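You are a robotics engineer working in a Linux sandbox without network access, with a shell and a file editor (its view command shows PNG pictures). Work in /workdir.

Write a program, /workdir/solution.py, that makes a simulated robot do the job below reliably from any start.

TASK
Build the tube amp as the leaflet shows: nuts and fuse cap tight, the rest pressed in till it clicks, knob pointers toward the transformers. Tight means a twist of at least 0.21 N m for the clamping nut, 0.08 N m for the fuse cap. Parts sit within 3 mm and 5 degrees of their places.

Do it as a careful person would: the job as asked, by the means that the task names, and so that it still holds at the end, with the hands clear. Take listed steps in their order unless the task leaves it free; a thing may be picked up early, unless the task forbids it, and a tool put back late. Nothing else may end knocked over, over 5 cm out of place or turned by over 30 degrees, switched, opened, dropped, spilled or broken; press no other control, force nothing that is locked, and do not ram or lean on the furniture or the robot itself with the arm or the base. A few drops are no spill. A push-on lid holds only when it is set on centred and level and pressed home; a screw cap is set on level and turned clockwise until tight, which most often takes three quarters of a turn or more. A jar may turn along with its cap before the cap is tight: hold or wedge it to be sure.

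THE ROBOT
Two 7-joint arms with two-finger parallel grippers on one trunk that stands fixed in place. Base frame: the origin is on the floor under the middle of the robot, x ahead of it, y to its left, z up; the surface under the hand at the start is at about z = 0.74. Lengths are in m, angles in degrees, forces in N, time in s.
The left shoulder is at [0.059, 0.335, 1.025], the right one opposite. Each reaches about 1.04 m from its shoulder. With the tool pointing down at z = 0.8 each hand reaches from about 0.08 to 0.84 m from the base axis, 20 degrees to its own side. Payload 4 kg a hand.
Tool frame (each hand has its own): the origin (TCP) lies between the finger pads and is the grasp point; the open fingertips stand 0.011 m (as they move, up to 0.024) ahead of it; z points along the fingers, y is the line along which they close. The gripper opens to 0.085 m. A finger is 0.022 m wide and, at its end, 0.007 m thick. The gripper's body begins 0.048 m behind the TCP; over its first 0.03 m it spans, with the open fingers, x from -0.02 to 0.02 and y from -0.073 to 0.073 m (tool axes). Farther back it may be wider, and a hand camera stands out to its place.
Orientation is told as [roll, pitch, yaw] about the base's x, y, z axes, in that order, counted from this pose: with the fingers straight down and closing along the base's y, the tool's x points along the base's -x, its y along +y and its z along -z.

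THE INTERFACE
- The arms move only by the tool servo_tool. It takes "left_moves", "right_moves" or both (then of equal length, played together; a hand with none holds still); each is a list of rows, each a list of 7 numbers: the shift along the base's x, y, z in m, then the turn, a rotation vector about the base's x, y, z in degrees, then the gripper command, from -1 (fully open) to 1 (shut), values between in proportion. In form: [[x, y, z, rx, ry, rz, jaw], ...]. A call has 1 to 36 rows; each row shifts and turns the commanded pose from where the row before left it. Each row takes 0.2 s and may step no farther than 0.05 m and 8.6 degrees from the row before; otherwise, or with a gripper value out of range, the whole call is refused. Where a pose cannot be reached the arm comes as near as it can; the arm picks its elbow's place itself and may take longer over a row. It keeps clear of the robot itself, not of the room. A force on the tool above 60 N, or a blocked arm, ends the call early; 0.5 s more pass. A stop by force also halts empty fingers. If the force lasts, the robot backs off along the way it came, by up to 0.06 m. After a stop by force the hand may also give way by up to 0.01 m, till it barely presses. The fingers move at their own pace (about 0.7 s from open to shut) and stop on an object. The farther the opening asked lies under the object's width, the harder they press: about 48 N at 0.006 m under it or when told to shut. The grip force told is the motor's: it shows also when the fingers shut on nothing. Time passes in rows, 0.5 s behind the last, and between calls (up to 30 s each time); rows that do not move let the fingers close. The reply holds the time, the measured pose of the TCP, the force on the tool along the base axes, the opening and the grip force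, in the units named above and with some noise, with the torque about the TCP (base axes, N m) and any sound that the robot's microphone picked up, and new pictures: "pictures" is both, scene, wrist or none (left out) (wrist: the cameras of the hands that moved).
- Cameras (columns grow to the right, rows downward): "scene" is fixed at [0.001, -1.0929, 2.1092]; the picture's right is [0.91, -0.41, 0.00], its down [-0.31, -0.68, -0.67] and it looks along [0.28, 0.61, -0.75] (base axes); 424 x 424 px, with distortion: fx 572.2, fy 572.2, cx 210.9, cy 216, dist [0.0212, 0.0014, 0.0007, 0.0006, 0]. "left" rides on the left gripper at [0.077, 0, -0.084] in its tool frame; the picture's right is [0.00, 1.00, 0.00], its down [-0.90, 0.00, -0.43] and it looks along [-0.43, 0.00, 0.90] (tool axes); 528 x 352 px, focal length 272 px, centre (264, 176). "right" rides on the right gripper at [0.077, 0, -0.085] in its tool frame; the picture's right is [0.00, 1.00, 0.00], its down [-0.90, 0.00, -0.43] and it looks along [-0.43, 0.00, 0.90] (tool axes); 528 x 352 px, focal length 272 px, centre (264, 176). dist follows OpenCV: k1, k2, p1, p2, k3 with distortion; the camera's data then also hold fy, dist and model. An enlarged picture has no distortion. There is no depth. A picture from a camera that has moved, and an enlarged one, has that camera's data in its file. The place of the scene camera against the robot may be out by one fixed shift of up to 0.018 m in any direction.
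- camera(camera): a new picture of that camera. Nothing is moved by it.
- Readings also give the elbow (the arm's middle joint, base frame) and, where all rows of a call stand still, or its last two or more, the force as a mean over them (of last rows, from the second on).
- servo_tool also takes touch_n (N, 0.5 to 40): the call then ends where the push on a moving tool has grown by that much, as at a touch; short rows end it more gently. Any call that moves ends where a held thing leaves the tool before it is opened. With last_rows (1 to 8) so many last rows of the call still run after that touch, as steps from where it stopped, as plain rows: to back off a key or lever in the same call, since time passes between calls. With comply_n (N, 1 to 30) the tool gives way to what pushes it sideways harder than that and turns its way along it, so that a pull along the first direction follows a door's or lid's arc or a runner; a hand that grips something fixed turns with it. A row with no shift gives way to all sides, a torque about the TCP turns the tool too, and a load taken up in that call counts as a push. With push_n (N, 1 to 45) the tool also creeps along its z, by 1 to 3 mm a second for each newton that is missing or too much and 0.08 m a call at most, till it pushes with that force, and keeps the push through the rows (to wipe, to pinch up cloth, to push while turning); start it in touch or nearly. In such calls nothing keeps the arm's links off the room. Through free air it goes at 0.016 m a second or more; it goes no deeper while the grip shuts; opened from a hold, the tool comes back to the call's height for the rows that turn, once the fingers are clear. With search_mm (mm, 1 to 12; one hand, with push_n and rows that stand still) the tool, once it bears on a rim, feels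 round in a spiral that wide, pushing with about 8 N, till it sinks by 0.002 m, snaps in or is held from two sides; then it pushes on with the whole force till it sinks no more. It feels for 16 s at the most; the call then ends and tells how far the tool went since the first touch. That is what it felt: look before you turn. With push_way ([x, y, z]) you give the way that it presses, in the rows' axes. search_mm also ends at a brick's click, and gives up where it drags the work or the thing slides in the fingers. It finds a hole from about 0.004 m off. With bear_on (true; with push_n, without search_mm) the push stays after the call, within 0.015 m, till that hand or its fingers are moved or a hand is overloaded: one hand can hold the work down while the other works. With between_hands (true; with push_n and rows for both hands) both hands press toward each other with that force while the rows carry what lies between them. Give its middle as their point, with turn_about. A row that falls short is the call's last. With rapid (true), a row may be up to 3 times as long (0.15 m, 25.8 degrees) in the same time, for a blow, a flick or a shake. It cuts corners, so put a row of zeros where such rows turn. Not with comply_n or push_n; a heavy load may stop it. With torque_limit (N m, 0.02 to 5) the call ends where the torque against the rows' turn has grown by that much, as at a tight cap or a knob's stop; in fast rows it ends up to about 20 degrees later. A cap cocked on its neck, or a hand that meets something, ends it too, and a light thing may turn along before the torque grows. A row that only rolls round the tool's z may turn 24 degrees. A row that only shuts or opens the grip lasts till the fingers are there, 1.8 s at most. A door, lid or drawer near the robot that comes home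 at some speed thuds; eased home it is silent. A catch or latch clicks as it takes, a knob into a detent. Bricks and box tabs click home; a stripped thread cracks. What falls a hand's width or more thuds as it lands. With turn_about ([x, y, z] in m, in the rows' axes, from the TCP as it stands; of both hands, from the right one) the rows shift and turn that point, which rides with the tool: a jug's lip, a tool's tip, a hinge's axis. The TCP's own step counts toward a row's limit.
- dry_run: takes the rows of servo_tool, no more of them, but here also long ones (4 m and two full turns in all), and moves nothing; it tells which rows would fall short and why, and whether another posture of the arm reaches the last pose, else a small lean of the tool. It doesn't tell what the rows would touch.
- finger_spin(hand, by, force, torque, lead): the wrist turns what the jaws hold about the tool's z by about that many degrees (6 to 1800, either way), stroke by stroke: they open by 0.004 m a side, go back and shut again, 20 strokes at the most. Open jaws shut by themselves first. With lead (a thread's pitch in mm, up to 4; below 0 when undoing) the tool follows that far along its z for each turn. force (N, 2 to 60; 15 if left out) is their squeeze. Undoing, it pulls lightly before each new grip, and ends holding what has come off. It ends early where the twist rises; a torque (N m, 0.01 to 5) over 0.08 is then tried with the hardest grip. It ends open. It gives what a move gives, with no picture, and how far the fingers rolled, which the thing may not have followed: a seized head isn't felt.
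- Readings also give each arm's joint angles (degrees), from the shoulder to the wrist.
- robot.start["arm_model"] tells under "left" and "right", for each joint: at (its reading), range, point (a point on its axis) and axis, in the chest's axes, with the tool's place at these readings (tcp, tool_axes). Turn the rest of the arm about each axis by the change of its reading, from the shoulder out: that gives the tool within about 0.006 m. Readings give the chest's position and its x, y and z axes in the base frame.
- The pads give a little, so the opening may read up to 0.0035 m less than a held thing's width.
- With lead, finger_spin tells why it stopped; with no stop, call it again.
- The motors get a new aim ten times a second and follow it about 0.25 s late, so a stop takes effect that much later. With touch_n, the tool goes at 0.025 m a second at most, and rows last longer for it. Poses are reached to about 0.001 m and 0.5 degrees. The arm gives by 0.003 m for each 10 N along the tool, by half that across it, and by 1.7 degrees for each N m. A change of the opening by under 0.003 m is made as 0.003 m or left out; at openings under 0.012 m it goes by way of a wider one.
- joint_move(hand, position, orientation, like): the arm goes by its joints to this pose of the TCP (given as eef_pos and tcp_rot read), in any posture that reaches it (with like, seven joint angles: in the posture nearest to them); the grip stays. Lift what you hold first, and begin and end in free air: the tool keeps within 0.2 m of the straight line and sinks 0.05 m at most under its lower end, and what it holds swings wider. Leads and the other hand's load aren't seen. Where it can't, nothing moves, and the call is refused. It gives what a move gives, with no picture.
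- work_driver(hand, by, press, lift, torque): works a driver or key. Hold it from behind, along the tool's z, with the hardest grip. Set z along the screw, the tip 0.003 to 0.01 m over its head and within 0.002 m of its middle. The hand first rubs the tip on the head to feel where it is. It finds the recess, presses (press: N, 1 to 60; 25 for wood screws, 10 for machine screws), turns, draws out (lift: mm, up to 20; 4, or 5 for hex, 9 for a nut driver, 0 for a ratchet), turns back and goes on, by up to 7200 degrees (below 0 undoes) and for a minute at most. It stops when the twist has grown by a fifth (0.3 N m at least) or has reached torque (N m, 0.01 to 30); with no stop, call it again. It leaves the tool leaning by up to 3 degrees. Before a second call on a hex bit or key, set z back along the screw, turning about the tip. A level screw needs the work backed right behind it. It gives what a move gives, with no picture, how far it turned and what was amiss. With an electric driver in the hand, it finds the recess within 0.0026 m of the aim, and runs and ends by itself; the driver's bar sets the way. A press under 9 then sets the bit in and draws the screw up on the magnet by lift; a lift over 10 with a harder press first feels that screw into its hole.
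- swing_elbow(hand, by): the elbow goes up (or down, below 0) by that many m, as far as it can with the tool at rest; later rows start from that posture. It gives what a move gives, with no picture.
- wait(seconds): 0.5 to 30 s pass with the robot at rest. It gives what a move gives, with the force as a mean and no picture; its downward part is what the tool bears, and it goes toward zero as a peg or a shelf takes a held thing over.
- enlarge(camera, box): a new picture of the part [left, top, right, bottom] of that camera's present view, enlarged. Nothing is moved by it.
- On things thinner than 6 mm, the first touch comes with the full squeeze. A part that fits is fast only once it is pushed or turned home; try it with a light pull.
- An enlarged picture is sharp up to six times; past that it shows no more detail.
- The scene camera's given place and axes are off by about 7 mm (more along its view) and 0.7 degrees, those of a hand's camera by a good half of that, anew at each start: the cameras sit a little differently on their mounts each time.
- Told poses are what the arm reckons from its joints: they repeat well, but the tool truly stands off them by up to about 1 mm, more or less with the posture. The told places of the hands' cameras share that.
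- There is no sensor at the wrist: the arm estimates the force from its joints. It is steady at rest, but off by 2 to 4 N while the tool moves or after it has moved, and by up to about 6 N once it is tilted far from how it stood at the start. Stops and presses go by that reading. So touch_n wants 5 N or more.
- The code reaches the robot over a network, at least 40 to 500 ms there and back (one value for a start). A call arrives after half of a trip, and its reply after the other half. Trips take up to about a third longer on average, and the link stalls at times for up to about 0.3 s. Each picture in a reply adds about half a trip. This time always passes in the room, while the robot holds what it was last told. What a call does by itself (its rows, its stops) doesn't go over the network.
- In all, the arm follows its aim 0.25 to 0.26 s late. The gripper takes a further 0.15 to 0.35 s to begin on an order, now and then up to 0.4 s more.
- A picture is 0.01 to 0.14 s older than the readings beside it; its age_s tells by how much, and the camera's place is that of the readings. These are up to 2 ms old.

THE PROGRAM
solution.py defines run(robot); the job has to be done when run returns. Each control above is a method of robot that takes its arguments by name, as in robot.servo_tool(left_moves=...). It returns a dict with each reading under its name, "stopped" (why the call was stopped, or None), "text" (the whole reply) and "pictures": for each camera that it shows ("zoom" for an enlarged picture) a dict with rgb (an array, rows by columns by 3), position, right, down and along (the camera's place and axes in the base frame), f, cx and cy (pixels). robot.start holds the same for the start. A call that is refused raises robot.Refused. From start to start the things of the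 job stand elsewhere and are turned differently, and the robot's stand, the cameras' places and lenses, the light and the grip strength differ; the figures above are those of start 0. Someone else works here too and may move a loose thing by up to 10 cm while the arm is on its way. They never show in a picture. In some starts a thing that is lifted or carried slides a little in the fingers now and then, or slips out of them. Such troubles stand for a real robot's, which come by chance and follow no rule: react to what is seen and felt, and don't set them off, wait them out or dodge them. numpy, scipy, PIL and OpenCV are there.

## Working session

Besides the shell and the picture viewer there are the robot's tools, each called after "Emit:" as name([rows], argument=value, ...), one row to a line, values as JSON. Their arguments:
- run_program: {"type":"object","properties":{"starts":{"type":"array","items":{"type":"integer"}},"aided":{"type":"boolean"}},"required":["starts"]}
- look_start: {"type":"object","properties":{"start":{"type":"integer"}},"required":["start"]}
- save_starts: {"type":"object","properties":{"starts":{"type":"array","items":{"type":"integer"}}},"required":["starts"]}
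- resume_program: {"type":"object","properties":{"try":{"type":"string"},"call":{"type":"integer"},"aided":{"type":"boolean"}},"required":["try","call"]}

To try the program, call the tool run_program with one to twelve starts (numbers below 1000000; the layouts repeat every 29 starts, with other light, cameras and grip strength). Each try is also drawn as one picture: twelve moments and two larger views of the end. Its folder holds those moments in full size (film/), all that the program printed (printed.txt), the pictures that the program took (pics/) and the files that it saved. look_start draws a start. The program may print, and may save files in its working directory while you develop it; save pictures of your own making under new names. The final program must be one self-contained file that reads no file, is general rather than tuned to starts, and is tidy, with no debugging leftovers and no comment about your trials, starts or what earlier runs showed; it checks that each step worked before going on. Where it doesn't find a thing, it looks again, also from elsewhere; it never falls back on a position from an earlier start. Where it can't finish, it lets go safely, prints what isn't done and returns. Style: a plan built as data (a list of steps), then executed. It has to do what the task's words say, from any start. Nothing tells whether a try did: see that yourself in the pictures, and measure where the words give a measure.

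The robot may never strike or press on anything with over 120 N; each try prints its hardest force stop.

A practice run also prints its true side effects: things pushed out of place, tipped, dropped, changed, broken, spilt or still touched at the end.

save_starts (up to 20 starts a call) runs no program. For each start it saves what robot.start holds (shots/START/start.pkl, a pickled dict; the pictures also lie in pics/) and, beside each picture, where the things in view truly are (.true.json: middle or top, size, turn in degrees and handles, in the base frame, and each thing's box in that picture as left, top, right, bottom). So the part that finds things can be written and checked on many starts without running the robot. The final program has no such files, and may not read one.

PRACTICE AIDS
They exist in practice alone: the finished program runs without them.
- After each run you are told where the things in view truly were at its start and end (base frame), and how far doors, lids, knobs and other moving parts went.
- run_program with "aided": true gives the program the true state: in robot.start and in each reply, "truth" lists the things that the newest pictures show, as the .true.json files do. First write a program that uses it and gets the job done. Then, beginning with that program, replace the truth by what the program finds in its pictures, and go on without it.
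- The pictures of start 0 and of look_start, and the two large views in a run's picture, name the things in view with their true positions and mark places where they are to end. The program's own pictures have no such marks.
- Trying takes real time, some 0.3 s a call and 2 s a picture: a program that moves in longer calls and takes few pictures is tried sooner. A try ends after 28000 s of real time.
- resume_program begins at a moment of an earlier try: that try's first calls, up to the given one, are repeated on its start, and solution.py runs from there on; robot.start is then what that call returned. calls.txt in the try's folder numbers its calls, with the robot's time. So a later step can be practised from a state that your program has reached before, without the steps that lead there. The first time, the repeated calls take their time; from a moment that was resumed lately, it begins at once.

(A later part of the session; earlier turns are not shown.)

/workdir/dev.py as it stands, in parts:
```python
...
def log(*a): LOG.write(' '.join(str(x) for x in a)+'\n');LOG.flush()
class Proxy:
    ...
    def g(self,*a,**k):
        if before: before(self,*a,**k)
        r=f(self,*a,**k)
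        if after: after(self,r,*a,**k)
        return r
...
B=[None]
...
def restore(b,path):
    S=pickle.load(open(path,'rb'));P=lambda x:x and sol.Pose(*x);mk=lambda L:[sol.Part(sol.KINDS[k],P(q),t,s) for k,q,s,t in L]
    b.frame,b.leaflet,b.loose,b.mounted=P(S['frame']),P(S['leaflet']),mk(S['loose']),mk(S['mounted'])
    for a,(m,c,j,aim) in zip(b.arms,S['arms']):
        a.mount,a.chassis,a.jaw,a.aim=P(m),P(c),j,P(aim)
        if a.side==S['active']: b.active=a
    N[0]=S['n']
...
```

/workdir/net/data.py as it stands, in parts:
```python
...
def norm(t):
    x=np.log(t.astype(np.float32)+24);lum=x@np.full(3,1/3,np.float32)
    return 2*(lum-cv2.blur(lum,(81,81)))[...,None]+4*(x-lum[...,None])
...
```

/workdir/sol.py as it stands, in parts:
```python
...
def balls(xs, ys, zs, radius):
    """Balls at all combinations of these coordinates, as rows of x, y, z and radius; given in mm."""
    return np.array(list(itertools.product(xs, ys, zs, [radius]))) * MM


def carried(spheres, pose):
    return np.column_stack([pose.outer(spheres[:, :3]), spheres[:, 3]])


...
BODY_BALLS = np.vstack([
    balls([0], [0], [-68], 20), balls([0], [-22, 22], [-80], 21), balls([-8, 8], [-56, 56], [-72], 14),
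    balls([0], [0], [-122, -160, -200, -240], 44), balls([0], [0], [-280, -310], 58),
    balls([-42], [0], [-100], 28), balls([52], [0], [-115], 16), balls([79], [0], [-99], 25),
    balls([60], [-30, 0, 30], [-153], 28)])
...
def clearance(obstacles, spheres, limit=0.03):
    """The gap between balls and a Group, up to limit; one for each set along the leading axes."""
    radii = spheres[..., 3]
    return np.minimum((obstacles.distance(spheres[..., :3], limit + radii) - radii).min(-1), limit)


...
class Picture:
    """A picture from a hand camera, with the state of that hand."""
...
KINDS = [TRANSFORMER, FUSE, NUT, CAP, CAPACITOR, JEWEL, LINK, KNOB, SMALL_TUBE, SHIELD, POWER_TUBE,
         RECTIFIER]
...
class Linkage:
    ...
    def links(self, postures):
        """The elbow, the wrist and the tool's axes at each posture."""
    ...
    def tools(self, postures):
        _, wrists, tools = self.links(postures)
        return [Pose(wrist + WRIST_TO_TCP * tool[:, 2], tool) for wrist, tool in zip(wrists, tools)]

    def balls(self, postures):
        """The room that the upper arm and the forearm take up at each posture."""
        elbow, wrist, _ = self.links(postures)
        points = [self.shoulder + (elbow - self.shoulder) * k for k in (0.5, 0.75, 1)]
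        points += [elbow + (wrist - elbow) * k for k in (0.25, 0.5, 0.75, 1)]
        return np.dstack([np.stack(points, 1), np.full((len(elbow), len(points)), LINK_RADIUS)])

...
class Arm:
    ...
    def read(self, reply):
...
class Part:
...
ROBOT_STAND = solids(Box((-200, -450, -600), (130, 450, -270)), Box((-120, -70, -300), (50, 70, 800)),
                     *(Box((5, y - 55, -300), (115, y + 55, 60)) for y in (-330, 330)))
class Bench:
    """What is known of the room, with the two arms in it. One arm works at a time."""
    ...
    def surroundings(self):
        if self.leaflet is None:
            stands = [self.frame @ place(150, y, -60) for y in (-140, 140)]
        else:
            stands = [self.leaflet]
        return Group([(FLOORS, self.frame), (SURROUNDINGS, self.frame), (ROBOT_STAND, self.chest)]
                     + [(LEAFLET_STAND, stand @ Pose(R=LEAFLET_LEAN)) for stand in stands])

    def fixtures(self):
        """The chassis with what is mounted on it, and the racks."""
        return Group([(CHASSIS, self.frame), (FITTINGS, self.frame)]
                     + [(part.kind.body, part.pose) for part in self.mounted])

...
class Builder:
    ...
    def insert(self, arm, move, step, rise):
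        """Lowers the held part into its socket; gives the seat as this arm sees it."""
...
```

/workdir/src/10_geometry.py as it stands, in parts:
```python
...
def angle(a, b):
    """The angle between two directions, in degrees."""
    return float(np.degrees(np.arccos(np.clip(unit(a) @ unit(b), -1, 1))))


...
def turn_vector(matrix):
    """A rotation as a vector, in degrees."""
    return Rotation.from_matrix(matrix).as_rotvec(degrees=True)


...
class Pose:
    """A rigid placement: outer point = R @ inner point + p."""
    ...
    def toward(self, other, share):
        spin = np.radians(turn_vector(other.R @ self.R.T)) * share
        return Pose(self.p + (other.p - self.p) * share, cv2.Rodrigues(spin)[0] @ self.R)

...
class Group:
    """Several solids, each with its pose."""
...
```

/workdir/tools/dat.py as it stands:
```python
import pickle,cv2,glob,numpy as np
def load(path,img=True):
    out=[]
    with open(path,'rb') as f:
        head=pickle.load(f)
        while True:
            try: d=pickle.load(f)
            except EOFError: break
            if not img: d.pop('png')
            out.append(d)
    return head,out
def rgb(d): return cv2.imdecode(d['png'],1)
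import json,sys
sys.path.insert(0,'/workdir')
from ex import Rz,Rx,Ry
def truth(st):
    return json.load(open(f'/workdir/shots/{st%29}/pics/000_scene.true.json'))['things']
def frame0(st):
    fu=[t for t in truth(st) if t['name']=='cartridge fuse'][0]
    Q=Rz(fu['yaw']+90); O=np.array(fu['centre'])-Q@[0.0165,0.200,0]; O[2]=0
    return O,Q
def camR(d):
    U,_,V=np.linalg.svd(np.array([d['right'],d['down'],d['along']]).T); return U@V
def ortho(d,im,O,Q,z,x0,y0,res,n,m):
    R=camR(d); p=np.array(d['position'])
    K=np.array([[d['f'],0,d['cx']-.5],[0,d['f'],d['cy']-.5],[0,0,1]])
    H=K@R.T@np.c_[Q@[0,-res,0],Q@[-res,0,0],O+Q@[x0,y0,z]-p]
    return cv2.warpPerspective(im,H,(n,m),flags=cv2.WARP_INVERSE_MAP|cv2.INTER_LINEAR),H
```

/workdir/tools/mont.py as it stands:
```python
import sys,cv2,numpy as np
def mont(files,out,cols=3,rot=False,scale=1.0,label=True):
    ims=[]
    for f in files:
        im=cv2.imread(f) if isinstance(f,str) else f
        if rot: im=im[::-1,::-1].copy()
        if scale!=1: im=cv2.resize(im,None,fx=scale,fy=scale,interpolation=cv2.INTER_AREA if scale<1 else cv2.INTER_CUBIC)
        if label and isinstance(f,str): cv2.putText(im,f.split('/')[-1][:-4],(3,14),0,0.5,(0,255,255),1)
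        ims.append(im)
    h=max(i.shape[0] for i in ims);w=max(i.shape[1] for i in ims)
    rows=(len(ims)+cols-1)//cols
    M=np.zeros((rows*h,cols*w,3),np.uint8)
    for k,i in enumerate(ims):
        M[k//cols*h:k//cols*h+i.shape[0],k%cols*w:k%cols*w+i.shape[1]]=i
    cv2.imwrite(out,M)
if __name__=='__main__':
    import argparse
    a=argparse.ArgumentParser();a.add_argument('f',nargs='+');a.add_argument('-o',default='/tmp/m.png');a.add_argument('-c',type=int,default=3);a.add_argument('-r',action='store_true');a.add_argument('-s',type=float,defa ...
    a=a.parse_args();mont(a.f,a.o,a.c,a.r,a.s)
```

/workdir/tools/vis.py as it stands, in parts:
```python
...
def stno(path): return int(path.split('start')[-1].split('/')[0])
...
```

```bash
cd /workdir; cat > /tmp/s.py <<'E'
import re,sys
for s in (4,5,8,25):
    L=open(f'/workdir/runs/015_start{s}/log.txt').read().split('\n');out=[];phase='';last=''
    for i,l in enumerate(L):
        if l.startswith('==='): out.append('\n'+str(s)+' '+' '.join(l.split()[2:5])[:16]+':');phase='pick'
        if l.startswith('  move') and 'lean' in l: out.append('L'+l.split()[3])
        if l.startswith('  chassis'): phase='in'
        if l.startswith('  touch'): phase='grip';out.append('t'+re.findall(r'(-?[\d.]+) *\]',l)[0])
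        if l.startswith('  search'): out.append('s'+re.findall(r'(-?[\d.]+) *\]',l)[0])
        if l.startswith('  screw'): out.append('sc'+re.findall(r'(-?[\d.]+) *\]',l)[0])
        if l.startswith('  top'): phase='top'
        if l.startswith('  seen'): out.append('seen'+re.sub(r' +',' ',l[6:-6]))
        if 'heard' in l:
            out.append('<'+re.findall(r"heard: ([^']*)",l)[0]+' '+phase+' '+re.findall(r'F \[.*?(-?\d+)\. *\]',l)[0]+'N'+(' '+l.split()[0] if 'pop' in l else '')+'>')
    print(' '.join(out))
E
python3 /tmp/s.py
```

```text
4 0 fuse call: L0 t-2. seen [ 0.1 0.2 -1.3] 0.0 -0.0 0.62 
4 1 ring transform: L15 t-0.8 seen [-0.5 -0.4 -0.6] 0.0 0.0 0.64 
4 2 ring transform: L0 t-0.4 seen [ 0.6 0. -0.9] 0.0 -0.0 0.58 
4 3 fuse cap: L0 t4.2 sc1.9 seen [ 0.4 -0.1 1.1] 0.0 -0.0 0.6 
4 4 clamping nut: L0 t4.9 sc1.5 sc0. sc-1.6 seen [ 0.2 -0.2 -1.1] 0.0 -0.0 0.68 
4 5 clamping nut: L15 L0 t5. sc3.4 sc0.9 sc-0.6 seen [-0.4 0.1 -1. ] 0.0 0.0 0.65 
4 6 can capacitor: L45 t8. s5.1 <snap top 29N> seen [-0.3 0.1 -0.3] 0.0 0.0 0.72 
4 7 can capacitor: L60 t5.1 <snap grip 21N> seen [-0. -0.1 -0.5] 0.0 0.0 0.73 
4 8 lamp jewel: L0 t1.6 <snap grip 22N> seen [ 0.1 -0.1 -0.6] 0.0 -0.0 0.8 
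4 9 bridging link: L45 L45 t10. s0.6 <snap grip 23N> seen [ 0.7 -0.1 0.1] 6.5 0.2 0.51 
4 10 pointer knob: L0 t9.1 s1.3 <snap grip 23N> seen [-0. -0.1 -0.5] 0.0 1.9 0.66 
4 11 pointer knob: L15 t1. <snap top 36N> seen [ 0.2 -0. -0.4] 0.0 0.3 0.68 
4 12 small tube: L60 t1.6 <snap grip 22N> seen [0.4 0.3 1. ] 0.0 0.0 0.47 
4 13 small tube: L60 t1.9 <snap grip 20N> seen [0.3 0.3 1.5] 0.0 0.0 0.45 
4 14 tube shield: L30 t1.3 <pop top 26N #890> <snap, snap top 36N> seen [-0.1 -0. -0.2] 0.0 0.0 0.52 
4 15 tube shield: L45 t-1. <pop top 30N #939> <snap, snap top 42N> seen [-0.2 0.3 -0.6] 0.0 0.0 0.55 
4 16 power tube: L0 t1.7 <snap grip 24N> seen [ 0.3 -0.2 1. ] 0.0 0.0 0.47 
4 17 power tube: L0 t1.8 <snap grip 27N> seen [ 0.3 0.2 -0.1] 0.9 0.0 0.48 
4 18 rectifier tub: L60 t2.8 L0 t1.4 <snap grip 24N> seen [ 0.1 -0.2 0.4] 0.0 -0.0 0.37

5 0 fuse call: L0 t-1.8 seen [ 0.1 -0.3 -0.1] 0.9 -0.0 0.75 
5 1 ring transform: L0 t38.5 s38.5 seen [1. 0.7 0. ] 0.0 -0.0 0.07 
5 2 ring transform: L0 t-0.1 seen [ 0.9 0.6 -0.5] 0.0 0.0 0.68 
5 3 fuse cap: L0 L0 t3.8 sc2.2 seen [0.1 0.1 0.6] 0.0 0.0 0.6 
5 4 clamping nut: L0 t5.7 sc3.5 sc2.2 sc0.2 seen [ 0.2 -0. -0.5] 0.0 0.0 0.53 
5 5 clamping nut: L0 t5. sc3.7 sc1.4 sc0.7 seen [ 0.1 -0.1 -0.3] 0.0 -0.0 0.71 
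5 6 can capacitor: L60 t6.8 <snap grip 17N> seen [-0.1 -0.2 -0.3] 0.0 0.0 0.71 
5 7 can capacitor: L45 t5.8 <snap grip 16N> seen [-0.3 -0.4 -0.4] 0.0 0.0 0.72 
5 8 lamp jewel: L15 t1.1 <snap top 44N> seen [ 0.1 0. -0.4] 3.2 0.0 0.81 
5 9 bridging link: L45 L45 t1.5 <snap top 31N> seen [-0.9 -0.3 -0.6] 5.7 -0.2 0.51 
5 10 pointer knob: L0 t0.8 <snap grip 22N> seen [ 0.2 -0.1 -0.5] 0.0 1.6 0.72 
5 11 pointer knob: L0 t1.2 <snap top 41N> seen [ 0.2 0.3 -0.4] 0.0 0.6 0.71 
5 12 small tube: L45 t1.7 <snap grip 24N> seen [ 0.3 -0.6 1.4] 0.0 -0.0 0.55 
5 13 small tube: L60 t3.6 <snap grip 21N> seen [-0.1 -0.2 1.6] 0.0 0.0 0.55 
5 14 tube shield: L60 t-0.5 <snap top 27N> seen [ 0.6 -0.2 0. ] 0.0 -0.0 0.52 
5 15 tube shield: L45 t-1.1 <snap grip 30N> seen [ 0.3 -0.3 -0.8] 0.0 0.0 0.53 
5 16 power tube: L90 L45 t1.2 <snap grip 24N> seen [0.1 0.1 1.2] 0.0 0.0 0.63 
5 17 power tube: L45 L0 t2.2 <snap grip 18N> seen [0.3 0. 0.2] 0.0 0.0 0.55 
5 18 rectifier tub: L60 t2.6 <snap grip 26N> L0 <pop grip 1N #1142> t2.2 <snap grip 22N> seen [ 0.1 -0.2 0.2] 0.0 -0.0 0.49

8 0 fuse call: L0 t-1.8 seen [ 0.3 0.3 -2.6] 0.0 -0.0 0.66 
8 1 ring transform: L15 t-0.4 seen [ 0.2 -1.2 -1. ] 0.0 0.0 0.67 
8 2 ring transform: L0 t-0.2 seen [ 0.8 -0.3 -0.6] 0.0 -0.0 0.65 
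8 3 fuse cap: L0 L0 t3.7 sc1. seen [-0.2 0. 0.4] 0.0 0.0 0.58 
8 4 clamping nut: L45 L0 t5. sc2.1 sc-0.3 sc-2.7 seen [ 0.3 -0.1 -0.3] 0.0 -0.1 0.58 
8 5 clamping nut: L0 t5. sc2.2 sc0.1 sc-2.7 seen [ 0.4 0.1 -0.3] 0.0 -0.0 0.57 
8 6 can capacitor: L45 t8.4 s5.4 <snap grip 20N> seen [-0.1 -0.1 -0.2] 0.0 0.0 0.69 
8 7 can capacitor: L60 t6.9 <snap grip 19N> seen [ 0.6 -0.2 -0.1] 0.0 -0.0 0.7 
8 8 lamp jewel: L0 t1. <snap top 46N> seen [-0.1 0.2 -0. ] 0.0 0.0 0.78 
8 9 bridging link: L30 t10.9 s2. <snap grip 22N> seen [-0.6 0.3 0.8] 0.0 -0.2 0.57 
8 10 pointer knob: L0 t8.6 s1.2 <snap grip 19N> seen [ 0.1 -0.1 -0.3] 0.0 -1.4 0.72 
8 11 pointer knob: L60 L0 t1.4 <snap grip 23N> seen [ 0. 0.3 -0.4] 0.0 0.6 0.69 
8 12 small tube: L45 t1.1 <snap grip 24N> seen [0.2 0.3 1. ] 0.0 -0.1 0.48 
8 13 small tube: L45 t2.3 <snap grip 20N> seen [-0.3 -0.1 1. ] 0.0 -0.0 0.53 
8 14 tube shield: L30 t1.9 <snap top 28N> seen [-0.9 0.4 -0.3] 0.0 0.0 0.55 
8 15 tube shield: L45 t-0.8 <snap grip 26N> seen [-0.2 -0.3 -0.1] 0.0 0.0 0.57 
8 16 power tube: L60 t1.2 <snap grip 12N> seen [ 0.5 -0.1 0.8] 0.4 0.0 0.56 
8 17 power tube: L60 t0.4 <snap grip 20N> seen [-0.2 0.1 0.6] 0.0 -0.0 0.53 
8 18 rectifier tub: L0 t1.9 <snap grip 22N> seen [-0.4 -0.1 0.4] 0.0 -0.0 0.44

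25 0 fuse call: L0 t-2.2 seen [ 0.2 0.3 -1.8] 0.0 -0.0 0.69 
25 1 ring transform: L15 t0.2 seen [-0.1 -0.1 -0.7] 0.0 0.0 0.73 
25 2 ring transform: L0 t-0.3 seen [ 0.7 0.1 -0.5] 0.0 0.0 0.56 
25 3 fuse cap: L0 t3.4 sc0. seen [ 0. -0.2 0.6] 0.0 -0.0 0.67 
25 4 clamping nut: L0 t4.6 sc2.3 sc1.2 sc1.3 seen [-0.2 -0.1 -0.6] 0.0 -0.1 0.61 
25 5 clamping nut: L0 t4. sc0.6 sc-1.4 sc-3.2 seen [-0.2 -0.1 -1.4] 0.0 0.0 0.67 
25 6 can capacitor: L45 t5.4 <snap grip 17N> seen [ 0.1 0.8 -0.6] 0.0 -0.0 0.75 
25 7 can capacitor: L45 t5.9 <snap top 31N> seen [ 0.4 -0.1 -0.7] 0.0 0.0 0.76 
25 8 lamp jewel: L0 t0.9 <snap grip 20N> seen [-0. -0. -0.] 0.0 -0.0 0.84 
25 9 bridging link: L45 t13.5 s4.1 <snap grip 23N> seen [ 1.2 0.3 -2.3] 0.0 -0.0 0.46 
25 10 pointer knob: L0 t1.2 <snap top 33N> seen [-0.2 0.5 -0.3] 0.0 1.1 0.75 
25 11 pointer knob: L0 t1.1 <snap grip 24N> seen [ 0.3 0.1 -0.2] 0.0 0.9 0.75 
25 12 small tube: L60 t3.4 <snap grip 24N> seen [-0.1 0.3 1.4] 0.0 -0.0 0.54 
25 13 small tube: L60 L0 <snap in 0N> t1.5 seen [-0.8 0.7 0.8] 0.0 0.0 0.52 
25 14 tube shield: L45 t8. <snap grip 8N> seen [ 0. -0.4 -0.4] 0.0 0.0 0.64 
25 15 tube shield: L60 t1.3 <snap grip 25N> seen [ 0.5 -0. -1.1] 0.0 0.0 0.61 
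25 16 power tube: L45 t7.7 s0.7 <snap grip 27N> seen [-0.1 0.9 0.9] 0.0 -0.0 0.65 
25 17 power tube: L60 t2.1 <snap grip 22N> seen [0.6 0.1 1.1] 0.0 0.0 0.62 
25 18 rectifier tub: L0 t1.9 <snap grip 21N> seen [ 0.1 -0. 0.4] 0.0 0.0 0.47
```

```bash
cd /workdir; export OMP_NUM_THREADS=1 OPENBLAS_NUM_THREADS=1; cat > tools/runs.py <<'E'
import sys,pickle,glob,re,cv2,numpy as np
sys.path.insert(0,'/workdir');sys.path.insert(0,'/workdir/tools')
from vis import *
import dev
np.set_printoptions(precision=2,suppress=True,linewidth=200)
class R: pass
def bench_at(run,i):
    r=R();r.start=pickle.load(open('/workdir/shots/0/start.pkl','rb'))
    try: r.start=pickle.load(open(f'/workdir/runs/{run}/start.pkl','rb'))
    except OSError: r.start=pickle.load(open(f'/workdir/shots/{stno(run)}/start.pkl','rb'))
    b=Bench(r);dev.restore(b,f'/workdir/runs/{run}/state_{i}.pkl');return b
def lines(run): return open(f'/workdir/runs/{run}/log.txt').read().split('\n')
def nums(s): return np.array([float(x) for x in re.findall(r'-?\d+\.?\d*',s)])
mk=lambda L:[Part(KINDS[k],Pose(*q),t,s) for k,q,s,t in L]
def pics(run,want=lambda d:True):
    out=[];f=open(f'/workdir/runs/{run}/pics.pkl','rb');i=-1
    while True:
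        try: d=pickle.load(f)
        except EOFError: return out
        i+=1;d['i']=i
        if not want(d): continue
        p,Rm=d['told']
        P=Picture(dict(rgb=cv2.imdecode(d['jpg'],1)[...,::-1].copy(),f=d['f'],cx=d['c'][0]+.5,cy=d['c'][1]+.5,right=Rm[:,0],down=Rm[:,1],along=Rm[:,2],position=p),d['side'],Pose(*d['tool']),d['opening'],Pose(*d['mount']),d['target'])
        P.i,P.n,P.by,P.load,P.loose,P.mounted,P.frame,P.run=i,d['n'],d['by'],d['load'] and mk([d['load']])[0],mk(d['loose']),mk(d['mounted']),Pose(*d['frame']),run
        out.append(P)
E
cat > /tmp/d.py <<'E'
import sys;sys.path.insert(0,'/workdir/tools')
from runs import *
rows=[]
for s in (4,5,8,25):
    run=f'015_start{s}';q={};step=None
    for l in lines(run):
        if l.startswith('==='): step=int(l.split()[2]);b=bench_at(run,step)
        if 'joint' not in l[:20]: continue
        if 'REFUSED' in l: h=l.split("'hand': '")[1][0];g=nums(l.split("'like'")[1])
        else: h=l.split()[3];g=nums(l.split(' q ')[1])[:7]
        if h in q and step is not None:
            a=b.arms[h=='r'];path=q[h]+(g-q[h])*np.linspace(0,1,40)[:,None];T=a.linkage.tools(path)
            P=np.array([t.p for t in T]);bow=np.linalg.norm(P-P[0]-(P[-1]-P[0])*np.linspace(0,1,40)[:,None],axis=1).max()
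            el,wr,_=a.linkage.links(path);B=a.linkage.balls(path)
            st=Group([(ROBOT_STAND,b.chest)]);hb=np.array([carried(BODY_BALLS,t) for t in T])
            tilt=[angle(t.z,-Z) for t in T]
            rows.append(('REF' if 'REFUSED' in l else 'ok',s,l.split()[0],h,q[h].astype(int),g.astype(int),dict(bow=bow,sink=P[[0,-1],2].min()-P[:,2].min(),wx=wr[:,0].min(),wy=wr[wr[:,0].argmin(),1],wz=wr[wr[:,0].argmin(),2],stand=min(clearance(st,B[:,2:],.2).min(),clearance(st,hb,.2).min()),obs=clearance(Group([(b.surroundings(),Pose()),(b.fixtures(),Pose())]),hb,.2).min(),tilt=max(tilt)/1e3,arm=clearance(b.surroundings(),B[:,2:],.2).min())))
        if 'REFUSED' not in l: q[h]=g
sh=lambda r:print(*r[:6],{k:round(v*1e3) for k,v in r[6].items()})
for r in rows:
    if r[0]=='REF': sh(r)
print(len(rows))
for key,sg in (('stand',1),('bow',-1),('sink',-1),('obs',1),('tilt',-1)):
    print(key);[sh(r) for r in sorted([r for r in rows if r[0]=='ok'],key=lambda r:sg*r[6][key])[:3]]
E
python3 /tmp/d.py | sed -E "s/ +/ /g; s/'//g"
```

```text
REF 4 #576 l [ 22 47 -27 117 76 -23 -17] [ 21 38 -49 106 53 19 18] {bow: 24, sink: 0, wx: 309, wy: -18, wz: 1162, stand: 166, obs: 38, tilt: 48, arm: 187}
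REF 4 #577 l [ 22 47 -27 117 76 -23 -17] [ 13 16 -16 83 48 23 -21] {bow: 112, sink: 0, wx: 359, wy: 72, wz: 1032, stand: 170, obs: 38, tilt: 64, arm: 193}
REF 5 #565 r [-34 39 -15 126 -47 46 -25] [ -10 24 -47 122 -117 -26 61] {bow: 98, sink: 0, wx: 358, wy: -182, wz: 1181, stand: 186, obs: 81, tilt: 45, arm: 97}
REF 5 #569 r [ 14 8 -14 93 -40 6 22] [ 33 28 -20 125 -84 -44 41] {bow: 75, sink: 0, wx: 280, wy: -77, wz: 1121, stand: 148, obs: 122, tilt: 75, arm: 148}
REF 5 #1029 l [-37 41 -13 121 -62 42 -30] [ -5 26 -43 111 -126 -19 80] {bow: 100, sink: 0, wx: 390, wy: 503, wz: 1048, stand: 200, obs: 46, tilt: 45, arm: 34}
REF 5 #1033 l [ 11 9 -20 87 -42 9 43] [ 22 31 -38 113 -82 -39 67] {bow: 65, sink: 0, wx: 308, wy: 31, wz: 1159, stand: 174, obs: 104, tilt: 78, arm: 174}
REF 25 #549 r [ 24 54 -37 95 32 89 -9] [ 19 36 -54 129 94 67 -141] {bow: 60, sink: 0, wx: 224, wy: -60, wz: 1120, stand: 104, obs: 25, tilt: 45, arm: 104}
REF 25 #696 l [-50 30 -21 126 -31 41 -44] [-16 51 -25 92 -32 74 135] {bow: 27, sink: 0, wx: 338, wy: 519, wz: 1110, stand: 176, obs: 50, tilt: 60, arm: 38}
840
stand
ok 4 #206 r [ 30 17 -14 68 15 59 -13] [ 60 49 -28 75 32 59 67] {bow: 55, sink: 0, wx: 214, wy: 222, wz: 1152, stand: 28, obs: 28, tilt: 38, arm: 61}
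ok 4 #215 r [ 60 49 -28 75 32 59 67] [ 30 48 -37 59 22 68 35] {bow: 17, sink: 0, wx: 214, wy: 222, wz: 1152, stand: 28, obs: 28, tilt: 13, arm: 61}
ok 4 #463 r [ 49 22 -25 117 34 53 54] [ 67 38 -17 107 40 66 54] {bow: 1, sink: 0, wx: 147, wy: 99, wz: 1107, stand: 30, obs: 43, tilt: 33, arm: 30}
bow
ok 4 #646 l [ 21 28 -43 99 37 49 130] [ 1 -15 1 60 1 60 130] {bow: 140, sink: 0, wx: 173, wy: 333, wz: 1653, stand: 173, obs: 170, tilt: 75, arm: 173}
ok 8 #278 r [ 1 -15 1 60 0 60 93] [ 3 28 2 102 -11 66 -25] {bow: 139, sink: 0, wx: 173, wy: -333, wz: 1654, stand: 190, obs: 165, tilt: 75, arm: 190}
ok 8 #870 r [-14 21 -61 115 34 41 144] [ 0 -15 0 60 0 60 144] {bow: 137, sink: 0, wx: 173, wy: -330, wz: 1654, stand: 174, obs: 179, tilt: 75, arm: 174}
sink
ok 8 #646 l [ 12 20 0 104 -12 71 -37] [ 20 23 0 102 16 33 -32] {bow: 32, sink: 21, wx: 456, wy: 246, wz: 1245, stand: 192, obs: 148, tilt: 25, arm: 192}
ok 4 #236 r [ 16 40 -31 79 0 49 53] [ 58 42 2 65 16 64 118] {bow: 25, sink: 20, wx: 377, wy: 158, wz: 1246, stand: 91, obs: 145, tilt: 25, arm: 91}
ok 25 #429 r [ 24 48 -13 52 -8 80 -92] [ 60 45 0 61 26 76 -97] {bow: 24, sink: 19, wx: 360, wy: 189, wz: 1236, stand: 89, obs: 150, tilt: 25, arm: 89}
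obs
ok 8 #431 r [ 3 26 -21 109 22 63 24] [-43 47 -12 102 -23 68 -29] {bow: 31, sink: 0, wx: 443, wy: -203, wz: 1190, stand: 200, obs: -32, tilt: 45, arm: 77}
ok 8 #440 r [-43 47 -12 102 -23 68 -29] [ -5 38 -18 89 -36 58 59] {bow: 47, sink: 0, wx: 444, wy: -601, wz: 1047, stand: 200, obs: -32, tilt: 45, arm: 77}
ok 25 #925 r [ 40 27 1 103 130 -34 -43] [ 9 47 -30 115 111 -26 -18] {bow: 24, sink: 0, wx: 394, wy: -57, wz: 1198, stand: 138, obs: -12, tilt: 47, arm: 138}
tilt
ok 25 #979 r [ 32 15 20 58 76 -14 148] [ 16 0 10 59 38 23 148] {bow: 47, sink: 0, wx: 328, wy: -302, wz: 1607, stand: 157, obs: 200, tilt: 113, arm: 157}
ok 25 #978 r [ 48 30 29 57 116 -50 148] [ 32 15 20 58 76 -14 148] {bow: 50, sink: 0, wx: 442, wy: -199, wz: 1527, stand: 113, obs: 200, tilt: 109, arm: 113}
ok 25 #980 r [ 16 0 10 59 38 23 148] [ 1 -15 1 60 0 60 148] {bow: 40, sink: 0, wx: 173, wy: -333, wz: 1653, stand: 190, obs: 200, tilt: 102, arm: 190}
```

```bash
cd /workdir; export OMP_NUM_THREADS=1 OPENBLAS_NUM_THREADS=1; cat > /tmp/d.py <<'E'
import sys;sys.path.insert(0,'/workdir/tools')
from runs import *
rows=[]
for s in (4,5,8,25):
    run=f'015_start{s}';q={};step=None;held={}
    for l in lines(run):
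        if l.startswith('==='): step=int(l.split()[2]);b=bench_at(run,step)
        if 'servo' in l[:20]: held[l.split()[3]]='j1.00' in l and ' w0.' not in l
        if 'finge' in l[:20]: held[l.split()[3]]=False
        if 'joint' not in l[:20]: continue
        if 'REFUSED' in l: h=l.split("'hand': '")[1][0];g=nums(l.split("'like'")[1])
        else: h=l.split()[3];g=nums(l.split(' q ')[1])[:7]
        if h in q and step is not None:
            a=b.arms[h=='r'];S=np.linspace(0,1,40);path=q[h]+(g-q[h])*S[:,None];T=a.linkage.tools(path)
            up=[angle(t.R[2],T[0].R[2]) for t in T]
            dev_=max(np.linalg.norm(turn_vector(t.R@T[0].toward(T[-1],k).R.T)) for t,k in zip(T,S))
            el,wr,_=a.linkage.links(path);B=a.linkage.balls(path)
            selfgap=min((np.linalg.norm(carried(BODY_BALLS,t)[:,None,:3]-bb[None,:3,:3],axis=2)-BODY_BALLS[:,3:]).min() for t,bb in zip(T,B))
            rows.append(('REF' if 'REFUSED' in l else 'ok',held.get(h),s,l.split()[0],h,q[h].astype(int),g.astype(int),dict(up=max(up),end=up[-1],over=max(up)-up[-1],dev=dev_,flip=int(q[h][5]*g[5]<0),rot=np.linalg.norm(turn_vector(T[0].R@T[-1].R.T)),dq=abs(g-q[h]).max(),self=selfgap*1e3)))
        if 'REFUSED' not in l: q[h]=g
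sh=lambda r:print(*r[:7],{k:round(v) for k,v in r[7].items()})
for r in rows:
    if r[0]=='REF': sh(r)
print(sum(r[7]['flip'] for r in rows if r[0]=='ok'),sum(r[7]['flip'] for r in rows if r[0]=='ok' and r[1]))
for key,sg in (('over',-1),('up',-1),('flip',-1),('rot',-1)):
    print(key);[sh(r) for r in sorted([r for r in rows if r[0]=='ok' and r[1]],key=lambda r:sg*r[7][key])[:4]]
E
python3 /tmp/d.py | sed -E "s/ +/ /g; s/'//g"
```

```text
REF True 4 #576 l [ 22 47 -27 117 76 -23 -17] [ 21 38 -49 106 53 19 18] {up: 31, end: 31, over: 0, dev: 4, flip: 1, rot: 33, dq: 42, self: 224}
REF True 4 #577 l [ 22 47 -27 117 76 -23 -17] [ 13 16 -16 83 48 23 -21] {up: 27, end: 27, over: 0, dev: 8, flip: 1, rot: 76, dq: 47, self: 224}
REF True 5 #565 r [-34 39 -15 126 -47 46 -25] [ -10 24 -47 122 -117 -26 61] {up: 64, end: 64, over: 0, dev: 17, flip: 1, rot: 76, dq: 86, self: 197}
REF True 5 #569 r [ 14 8 -14 93 -40 6 22] [ 33 28 -20 125 -84 -44 41] {up: 35, end: 35, over: 0, dev: 11, flip: 1, rot: 43, dq: 51, self: 199}
REF True 5 #1029 l [-37 41 -13 121 -62 42 -30] [ -5 26 -43 111 -126 -19 80] {up: 69, end: 69, over: 0, dev: 14, flip: 1, rot: 98, dq: 110, self: 216}
REF True 5 #1033 l [ 11 9 -20 87 -42 9 43] [ 22 31 -38 113 -82 -39 67] {up: 33, end: 33, over: 0, dev: 10, flip: 1, rot: 37, dq: 49, self: 230}
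REF True 25 #549 r [ 24 54 -37 95 32 89 -9] [ 19 36 -54 129 94 67 -141] {up: 89, end: 89, over: 0, dev: 24, flip: 0, rot: 109, dq: 132, self: 186}
REF True 25 #696 l [-50 30 -21 126 -31 41 -44] [-16 51 -25 92 -32 74 135] {up: 92, end: 92, over: 0, dev: 176, flip: 0, rot: 151, dq: 180, self: 197}
12 3
over
ok True 4 #579 l [ 22 47 -27 117 76 -23 -17] [ 28 54 -21 82 140 -45 -71] {up: 6, end: 4, over: 2, dev: 8, flip: 0, rot: 21, dq: 64, self: 224}
ok True 25 #284 r [ 42 20 0 123 0 37 -38] [ 27 45 -27 59 19 80 -78] {up: 1, end: 0, over: 1, dev: 5, flip: 0, rot: 32, dq: 64, self: 208}
ok True 25 #553 r [ 11 12 -27 95 48 64 -109] [ 22 37 -52 128 95 67 -141] {up: 19, end: 18, over: 1, dev: 8, flip: 0, rot: 49, dq: 47, self: 190}
ok True 5 #338 l [-34 27 -45 123 29 41 86] [ 4 41 -30 68 20 76 132] {up: 1, end: 0, over: 1, dev: 1, flip: 0, rot: 48, dq: 55, self: 208}
up
ok True 4 #917 r [-18 38 1 127 -64 51 -19] [ -6 24 -26 110 -46 52 86] {up: 87, end: 87, over: 0, dev: 3, flip: 0, rot: 164, dq: 105, self: 194}
ok True 5 #903 r [ 67 45 -13 107 55 68 24] [ 3 37 -18 84 -30 75 110] {up: 87, end: 87, over: 0, dev: 29, flip: 0, rot: 90, dq: 86, self: 243}
ok True 25 #881 r [ 45 36 -17 109 40 62 30] [ -7 42 -30 93 -37 71 119] {up: 87, end: 87, over: 0, dev: 24, flip: 0, rot: 87, dq: 89, self: 239}
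ok True 8 #937 l [-14 47 -13 75 -13 97 0] [ 10 55 -24 65 -19 85 123] {up: 85, end: 85, over: 0, dev: 2, flip: 0, rot: 150, dq: 123, self: 254}
flip
ok True 4 #474 r [ 56 33 -19 113 -16 6 47] [ 53 30 -19 115 -82 -51 45] {up: 25, end: 25, over: 0, dev: 8, flip: 1, rot: 89, dq: 66, self: 228}
ok True 5 #463 r [-24 38 -16 127 48 -26 -6] [ -8 30 -41 111 54 26 58] {up: 57, end: 57, over: 0, dev: 1, flip: 1, rot: 100, dq: 64, self: 193}
ok True 5 #747 l [-28 41 -1 126 36 -34 -10] [-23 31 -20 106 -4 24 -39] {up: 43, end: 43, over: 0, dev: 5, flip: 1, rot: 59, dq: 58, self: 197}
ok True 4 #180 l [-14 32 -36 105 24 50 95] [ 0 32 -36 85 20 69 111] {up: 1, end: 1, over: 0, dev: 0, flip: 0, rot: 22, dq: 20, self: 246}
rot
ok True 4 #917 r [-18 38 1 127 -64 51 -19] [ -6 24 -26 110 -46 52 86] {up: 87, end: 87, over: 0, dev: 3, flip: 0, rot: 164, dq: 105, self: 194}
ok True 8 #937 l [-14 47 -13 75 -13 97 0] [ 10 55 -24 65 -19 85 123] {up: 85, end: 85, over: 0, dev: 2, flip: 0, rot: 150, dq: 123, self: 254}
ok True 8 #838 r [ -9 24 -21 119 13 39 -13] [ 10 34 -36 97 23 56 91] {up: 1, end: 1, over: 0, dev: 1, flip: 0, rot: 138, dq: 104, self: 221}
ok True 8 #440 r [-43 47 -12 102 -23 68 -29] [ -5 38 -18 89 -36 58 59] {up: 77, end: 77, over: 0, dev: 2, flip: 0, rot: 126, dq: 88, self: 252}
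```

```bash
cd /workdir; f(){ sed -E "s/'stops so far: [^']*'//; s/ +/ /g; s/\[ /[/g; s/ \]/]/g; s/\. / /g; s/\.\]/]/g; s/\[\]//; s/\{'seconds': 0.5\}//" | cut -c1-190; }; echo D; awk '/=== step 18/,0' runs/015_start4/log.txt | sed -n '8,32p' | f; echo F; grep -n "passed its limit" runs/015_start4/log.txt | cut -c1-20;  awk '/^#205 /,/^#222 /' runs/015_start4/log.txt | grep '^#' | f;  grep -B6 -A2 "passed its limit" runs/015_start4/log.txt | grep '^#'| f; echo K; for s in 5 8; do awk '/=== step 3/,/  load/' runs/015_start$s/log.txt | grep -v -E 'joint|wait' | head -11| f; done; echo J;  awk '/=== step 9/,/  load/' runs/015_start8/log.txt | grep -v '^#' | f; grep "^   bridging" runs/015_start8/log.txt
```

```text
D
#1053 t2164 joint l -> [511.9 256.4 865.4] w0.0 F [-0 2 2] q [27 38 2 95 27 60 -126] 
#1054 t2166 servo l n1 [0 0 0] j-0.18 -> [511.9 256.4 865.4] w50.4 F [-0 2 2] 
#1056 t2168 servo l n5 [2.2 23.9 -49.5] j-0.18 -> [513.7 280.3 815.7] w50.4 F [0 1 2] 
#1057 t2170 servo l n5 [1 10.9 -22.5] j-0.18 {'touch_n': 10} -> [515.1 291.5 793.9] w50.4 F [1 1 1] 
#1058 t2171 servo l n1 [0 0 0] j1.00 -> [514.7 291 793.2] w36.8 F [0 0 1] 
#1059 t2173 wait l  -> [514.7 291 793.2] w36.8 F [0 0 1] 
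#1060 t2174 servo l n3 [0 0 20] j1.00 -> [515.1 291 813.9] w36.8 F [1 1 -0] 
#1061 t2175 servo l n3 [0 0 50] j1.00 -> [514.3 291.4 864.1] w36.8 F [0 2 1] 
#1062 t2178 joint l -> [391.8 175.4 931.1] w36.8 F [1 2 -2] q [-3 28 -18 100 -12 70 -92] 
#1063 t2180 joint l -> [390.1 109.8 1023.8] w36.8 F [2 2 -3] q [-12 24 -22 99 -33 76 -78] 
#1064 t2182 joint l -> [450.4 76 970.9] w36.8 F [-0 0 -3] q [-15 34 -18 112 -62 60 -42] 
#1065 t2185 servo l n8 [0 0 -78] j1.00 -> [449.7 75.9 893.7] w36.8 F [2 -0 -4] 
 load 0.36 0.36 [0.4 -0.2 0.2] [-0 -0.4 0.1] [0.27 0.25] 0.38
 chassis 0.57 [0.29 0.31 -0.03]
#1068 t2187 servo l n7 [0.5 0.1 -12.1] j1.00 -> [450.7 76.2 881.2] w36.8 F [2 1 -3] 
#1069 t2189 servo l n9 [-0.1 -0.2 -16] j1.00 {'touch_n': 8} -> [450.4 76.6 870.9] w36.8 F [1 1 -3] [, 'stopped in row 7 (left hand): the force on the tool changed by as much as was asked']
 touch [-0.2 0.6 2.8] [-0.2 0 0.5] False
#1070 t2190 servo l n3 [0 0 0] j1.00 -> [450.4 76.6 870.9] w36.8 F [1 1 -3] 
 press [0 0 0] 6.8 [0 0 0] [-0 -0.1 0] False
#1071 t2192 servo l n6 [0 0 -6] j1.00 -> [450.3 76.6 870.6] w36.8 F [0 3 10] 
 press [-1.2 2.1 12.9] 6.5 [0.1 0 -5.7] [-0.3 -0.2 -0] False
#1072 t2194 servo l n6 [-0.2 0.4 -6] j1.00 -> [450.2 76.6 870.5] w36.8 F [-1 5 23] 
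 press [-2 3.9 26.2] 6.4 [-0 0.4 -11.6] [-0.3 -0.3 -0.1] False
#1073 t2196 servo l n5 [0 -0.4 11.6] j1.00 -> [450.3 76.5 870.9] w36.8 F [2 1 -3] 
#1074 t2197 servo l n1 [0 0 0] j-0.09 -> [450.2 76.6 870.8] w46.4 F [2 1 -4] 
F
187:#228 t343 servo 
#205 t304 joint r -> [562.9 33 1213.7] w85.2 F [-1 0 1] q [30 17 -14 68 15 59 -13] 
#206 t309 joint r -> [248 238.5 852] w85.2 F [1 0 0] q [60 49 -28 75 32 59 67] 
#207 t310 servo r n1 [0 0 0] j-0.54 -> [247.9 238.5 851.9] w66.0 F [1 0 0] 
#209 t312 servo r n5 [6.5 3.4 -54.6] j-0.54 -> [254.2 241.6 796.9] w66.4 F [-0 -1 1] 
#210 t315 servo r n5 [3 1.5 -24.8] j-0.54 {'touch_n': 10} -> [257.8 242.8 772] w66.4 F [-1 -0 2] 
#211 t316 servo r n1 [0 0 0] j1.00 -> [257.7 243.1 772] w52.8 F [-1 -1 1] 
#212 t318 wait r  -> [257.6 243.1 772] w52.8 F [-1 -0 2] 
#213 t319 servo r n3 [0 0 20] j1.00 -> [257.7 242.3 792.1] w52.8 F [0 0 -2] 
#214 t320 servo r n3 [0 0 50] j1.00 -> [257.6 243 842.7] w52.8 F [0 0 -3] 
#215 t323 joint r -> [477.8 170.2 954.3] w52.8 F [-1 0 -2] q [30 48 -37 59 22 68 35] 
#216 t324 joint r -> [506.1 153.3 880.9] w52.8 F [-0 0 -1] q [26 53 -36 65 22 58 30] 
#217 t326 servo r n5 [0 0 -5.4] j1.00 -> [505.7 153.5 875.3] w52.8 F [1 1 -1] 
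#220 t328 servo r n7 [-0 0.5 -11.9] j1.00 -> [506 153.9 863.2] w52.8 F [-0 -1 -2] 
#221 t332 servo r n18 [0.1 0.1 -42.6] j1.00 {'touch_n': 8} -> [505.7 153.8 823.2] w52.4 F [-2 -1 4] 
#222 t334 servo r n3 [-0.5 -0.3 2.2] j1.00 -> [505.7 153.7 823.1] w52.4 F [-0 0 0] 
#225 t339 servo r n6 [-0.3 -0.1 -6] j1.00 -> [506.4 154.9 823.2] w52.0 F [-6 -3 22] 
#226 t341 servo r n4 [-1.1 -0.7 -1.7] j1.00 -> [505.7 154.9 823] w52.0 F [-3 -3 22] 
#227 t342 servo r n4 [-0.6 -0.6 -1.7] j1.00 -> [505.3 154.4 823.2] w52.0 F [1 -2 12] 
#228 t343 servo r n6 [0.2 -0.3 -6] j1.00 -> [506 154.4 823.3] w52.0 F [0 -0 -2] [, 'stopped in row 2 (right hand): the force on the tool passed its limit at 60 N (the readings are from after
#229 t344 servo r n3 [0 0 0] j1.00 -> [506.3 154.7 823.4] w52.0 F [-0 0 0] 
#230 t345 servo r n1 [0 0 0] j-0.45 -> [506.2 154.6 823.1] w62.0 F [-0 0 1] 
K
=== step 3 fuse cap call 270 t 463 cpu 13 pic90
 inspect pic91 fuse cap [-168.6 -269.3 -35.3] tilt 0 az 113 sup 0.60 sure 9.6 n2
 move right lean 0 cost 2.7 seat open 37 goal [60 0 22] up 1
#280 t486 servo r n1 [0 0 0] j0.14 -> [343.5 -236 859.2] w36.4 F [-0 0 -2] 
#282 t488 servo r n5 [0.2 0.1 -54.8] j0.14 -> [342.9 -236.1 804.8] w36.4 F [-0 1 -0] 
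#283 t491 servo r n5 [-0 0 -25] j0.14 {'touch_n': 10} -> [343.5 -235.7 779.7] w36.4 F [2 -1 -0] 
#284 t492 servo r n1 [0 0 0] j1.00 -> [343.4 -235.7 779.7] w0.0 F [1 -0 0] 
#286 t495 servo r n1 [0 0 0] j0.14 -> [343.4 -235.8 779.7] w36.7 F [1 -0 0] 
#287 t497 servo r n5 [0 -0 80] j0.14 -> [343.7 -235.6 859.3] w36.7 F [-1 1 -0] 
fuse cap: the fingers did not close on the fuse cap
 inspect pic94 fuse cap [-106.8 -248.9 -34.9] tilt 0 az -141 sup 0.56 sure 9.7 n2
=== step 3 fuse cap call 276 t 393 cpu 14 pic90
 inspect pic91 fuse cap [-119.2 -275 -35.2] tilt 0 az -24 sup 0.58 sure 10.5 n2
 move right lean 0 cost 1.8 seat open 37 goal [60 0 22] up 1
#285 t413 servo r n1 [0 0 0] j0.14 -> [388.9 -251 859.8] w36.8 F [0 2 -1] 
#287 t414 servo r n5 [-0.1 0.1 -55.1] j0.14 -> [388.9 -250.9 804] w36.8 F [-0 1 -0] 
#288 t416 servo r n5 [-0 0 -25] j0.14 {'touch_n': 10} -> [388.6 -251.2 779.6] w36.8 F [-0 0 0] 
#289 t418 servo r n1 [0 0 0] j1.00 -> [388.6 -251.2 779.6] w0.0 F [-0 0 0] 
#291 t420 servo r n1 [0 0 0] j0.14 -> [388.6 -251.2 779.6] w36.8 F [-0 0 0] 
#292 t422 servo r n5 [0 -0 80] j0.14 -> [388.9 -250.9 859.4] w36.8 F [1 1 -3] 
fuse cap: the fingers did not close on the fuse cap
 inspect pic95 fuse cap [-23.1 -251.6 -35.5] tilt 0 az 20 sup 0.57 sure 9.7 n2
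J
=== step 9 bridging link call 579 t 1314 cpu 24 pic140
bridging link: no part that can be taken
 inspect pic186 bridging link [-205.9 -191.4 -49.3] tilt 68 az 37 sup 0.52 sure 8.8 n3
 move right lean 30 cost 9.7 seat open 41 goal [-6 -116 15] up 1
 load 0.5 0.55 [-1.4 0.1 2] [-0 -3.8 0] [0.46 0.63] 0.88
```

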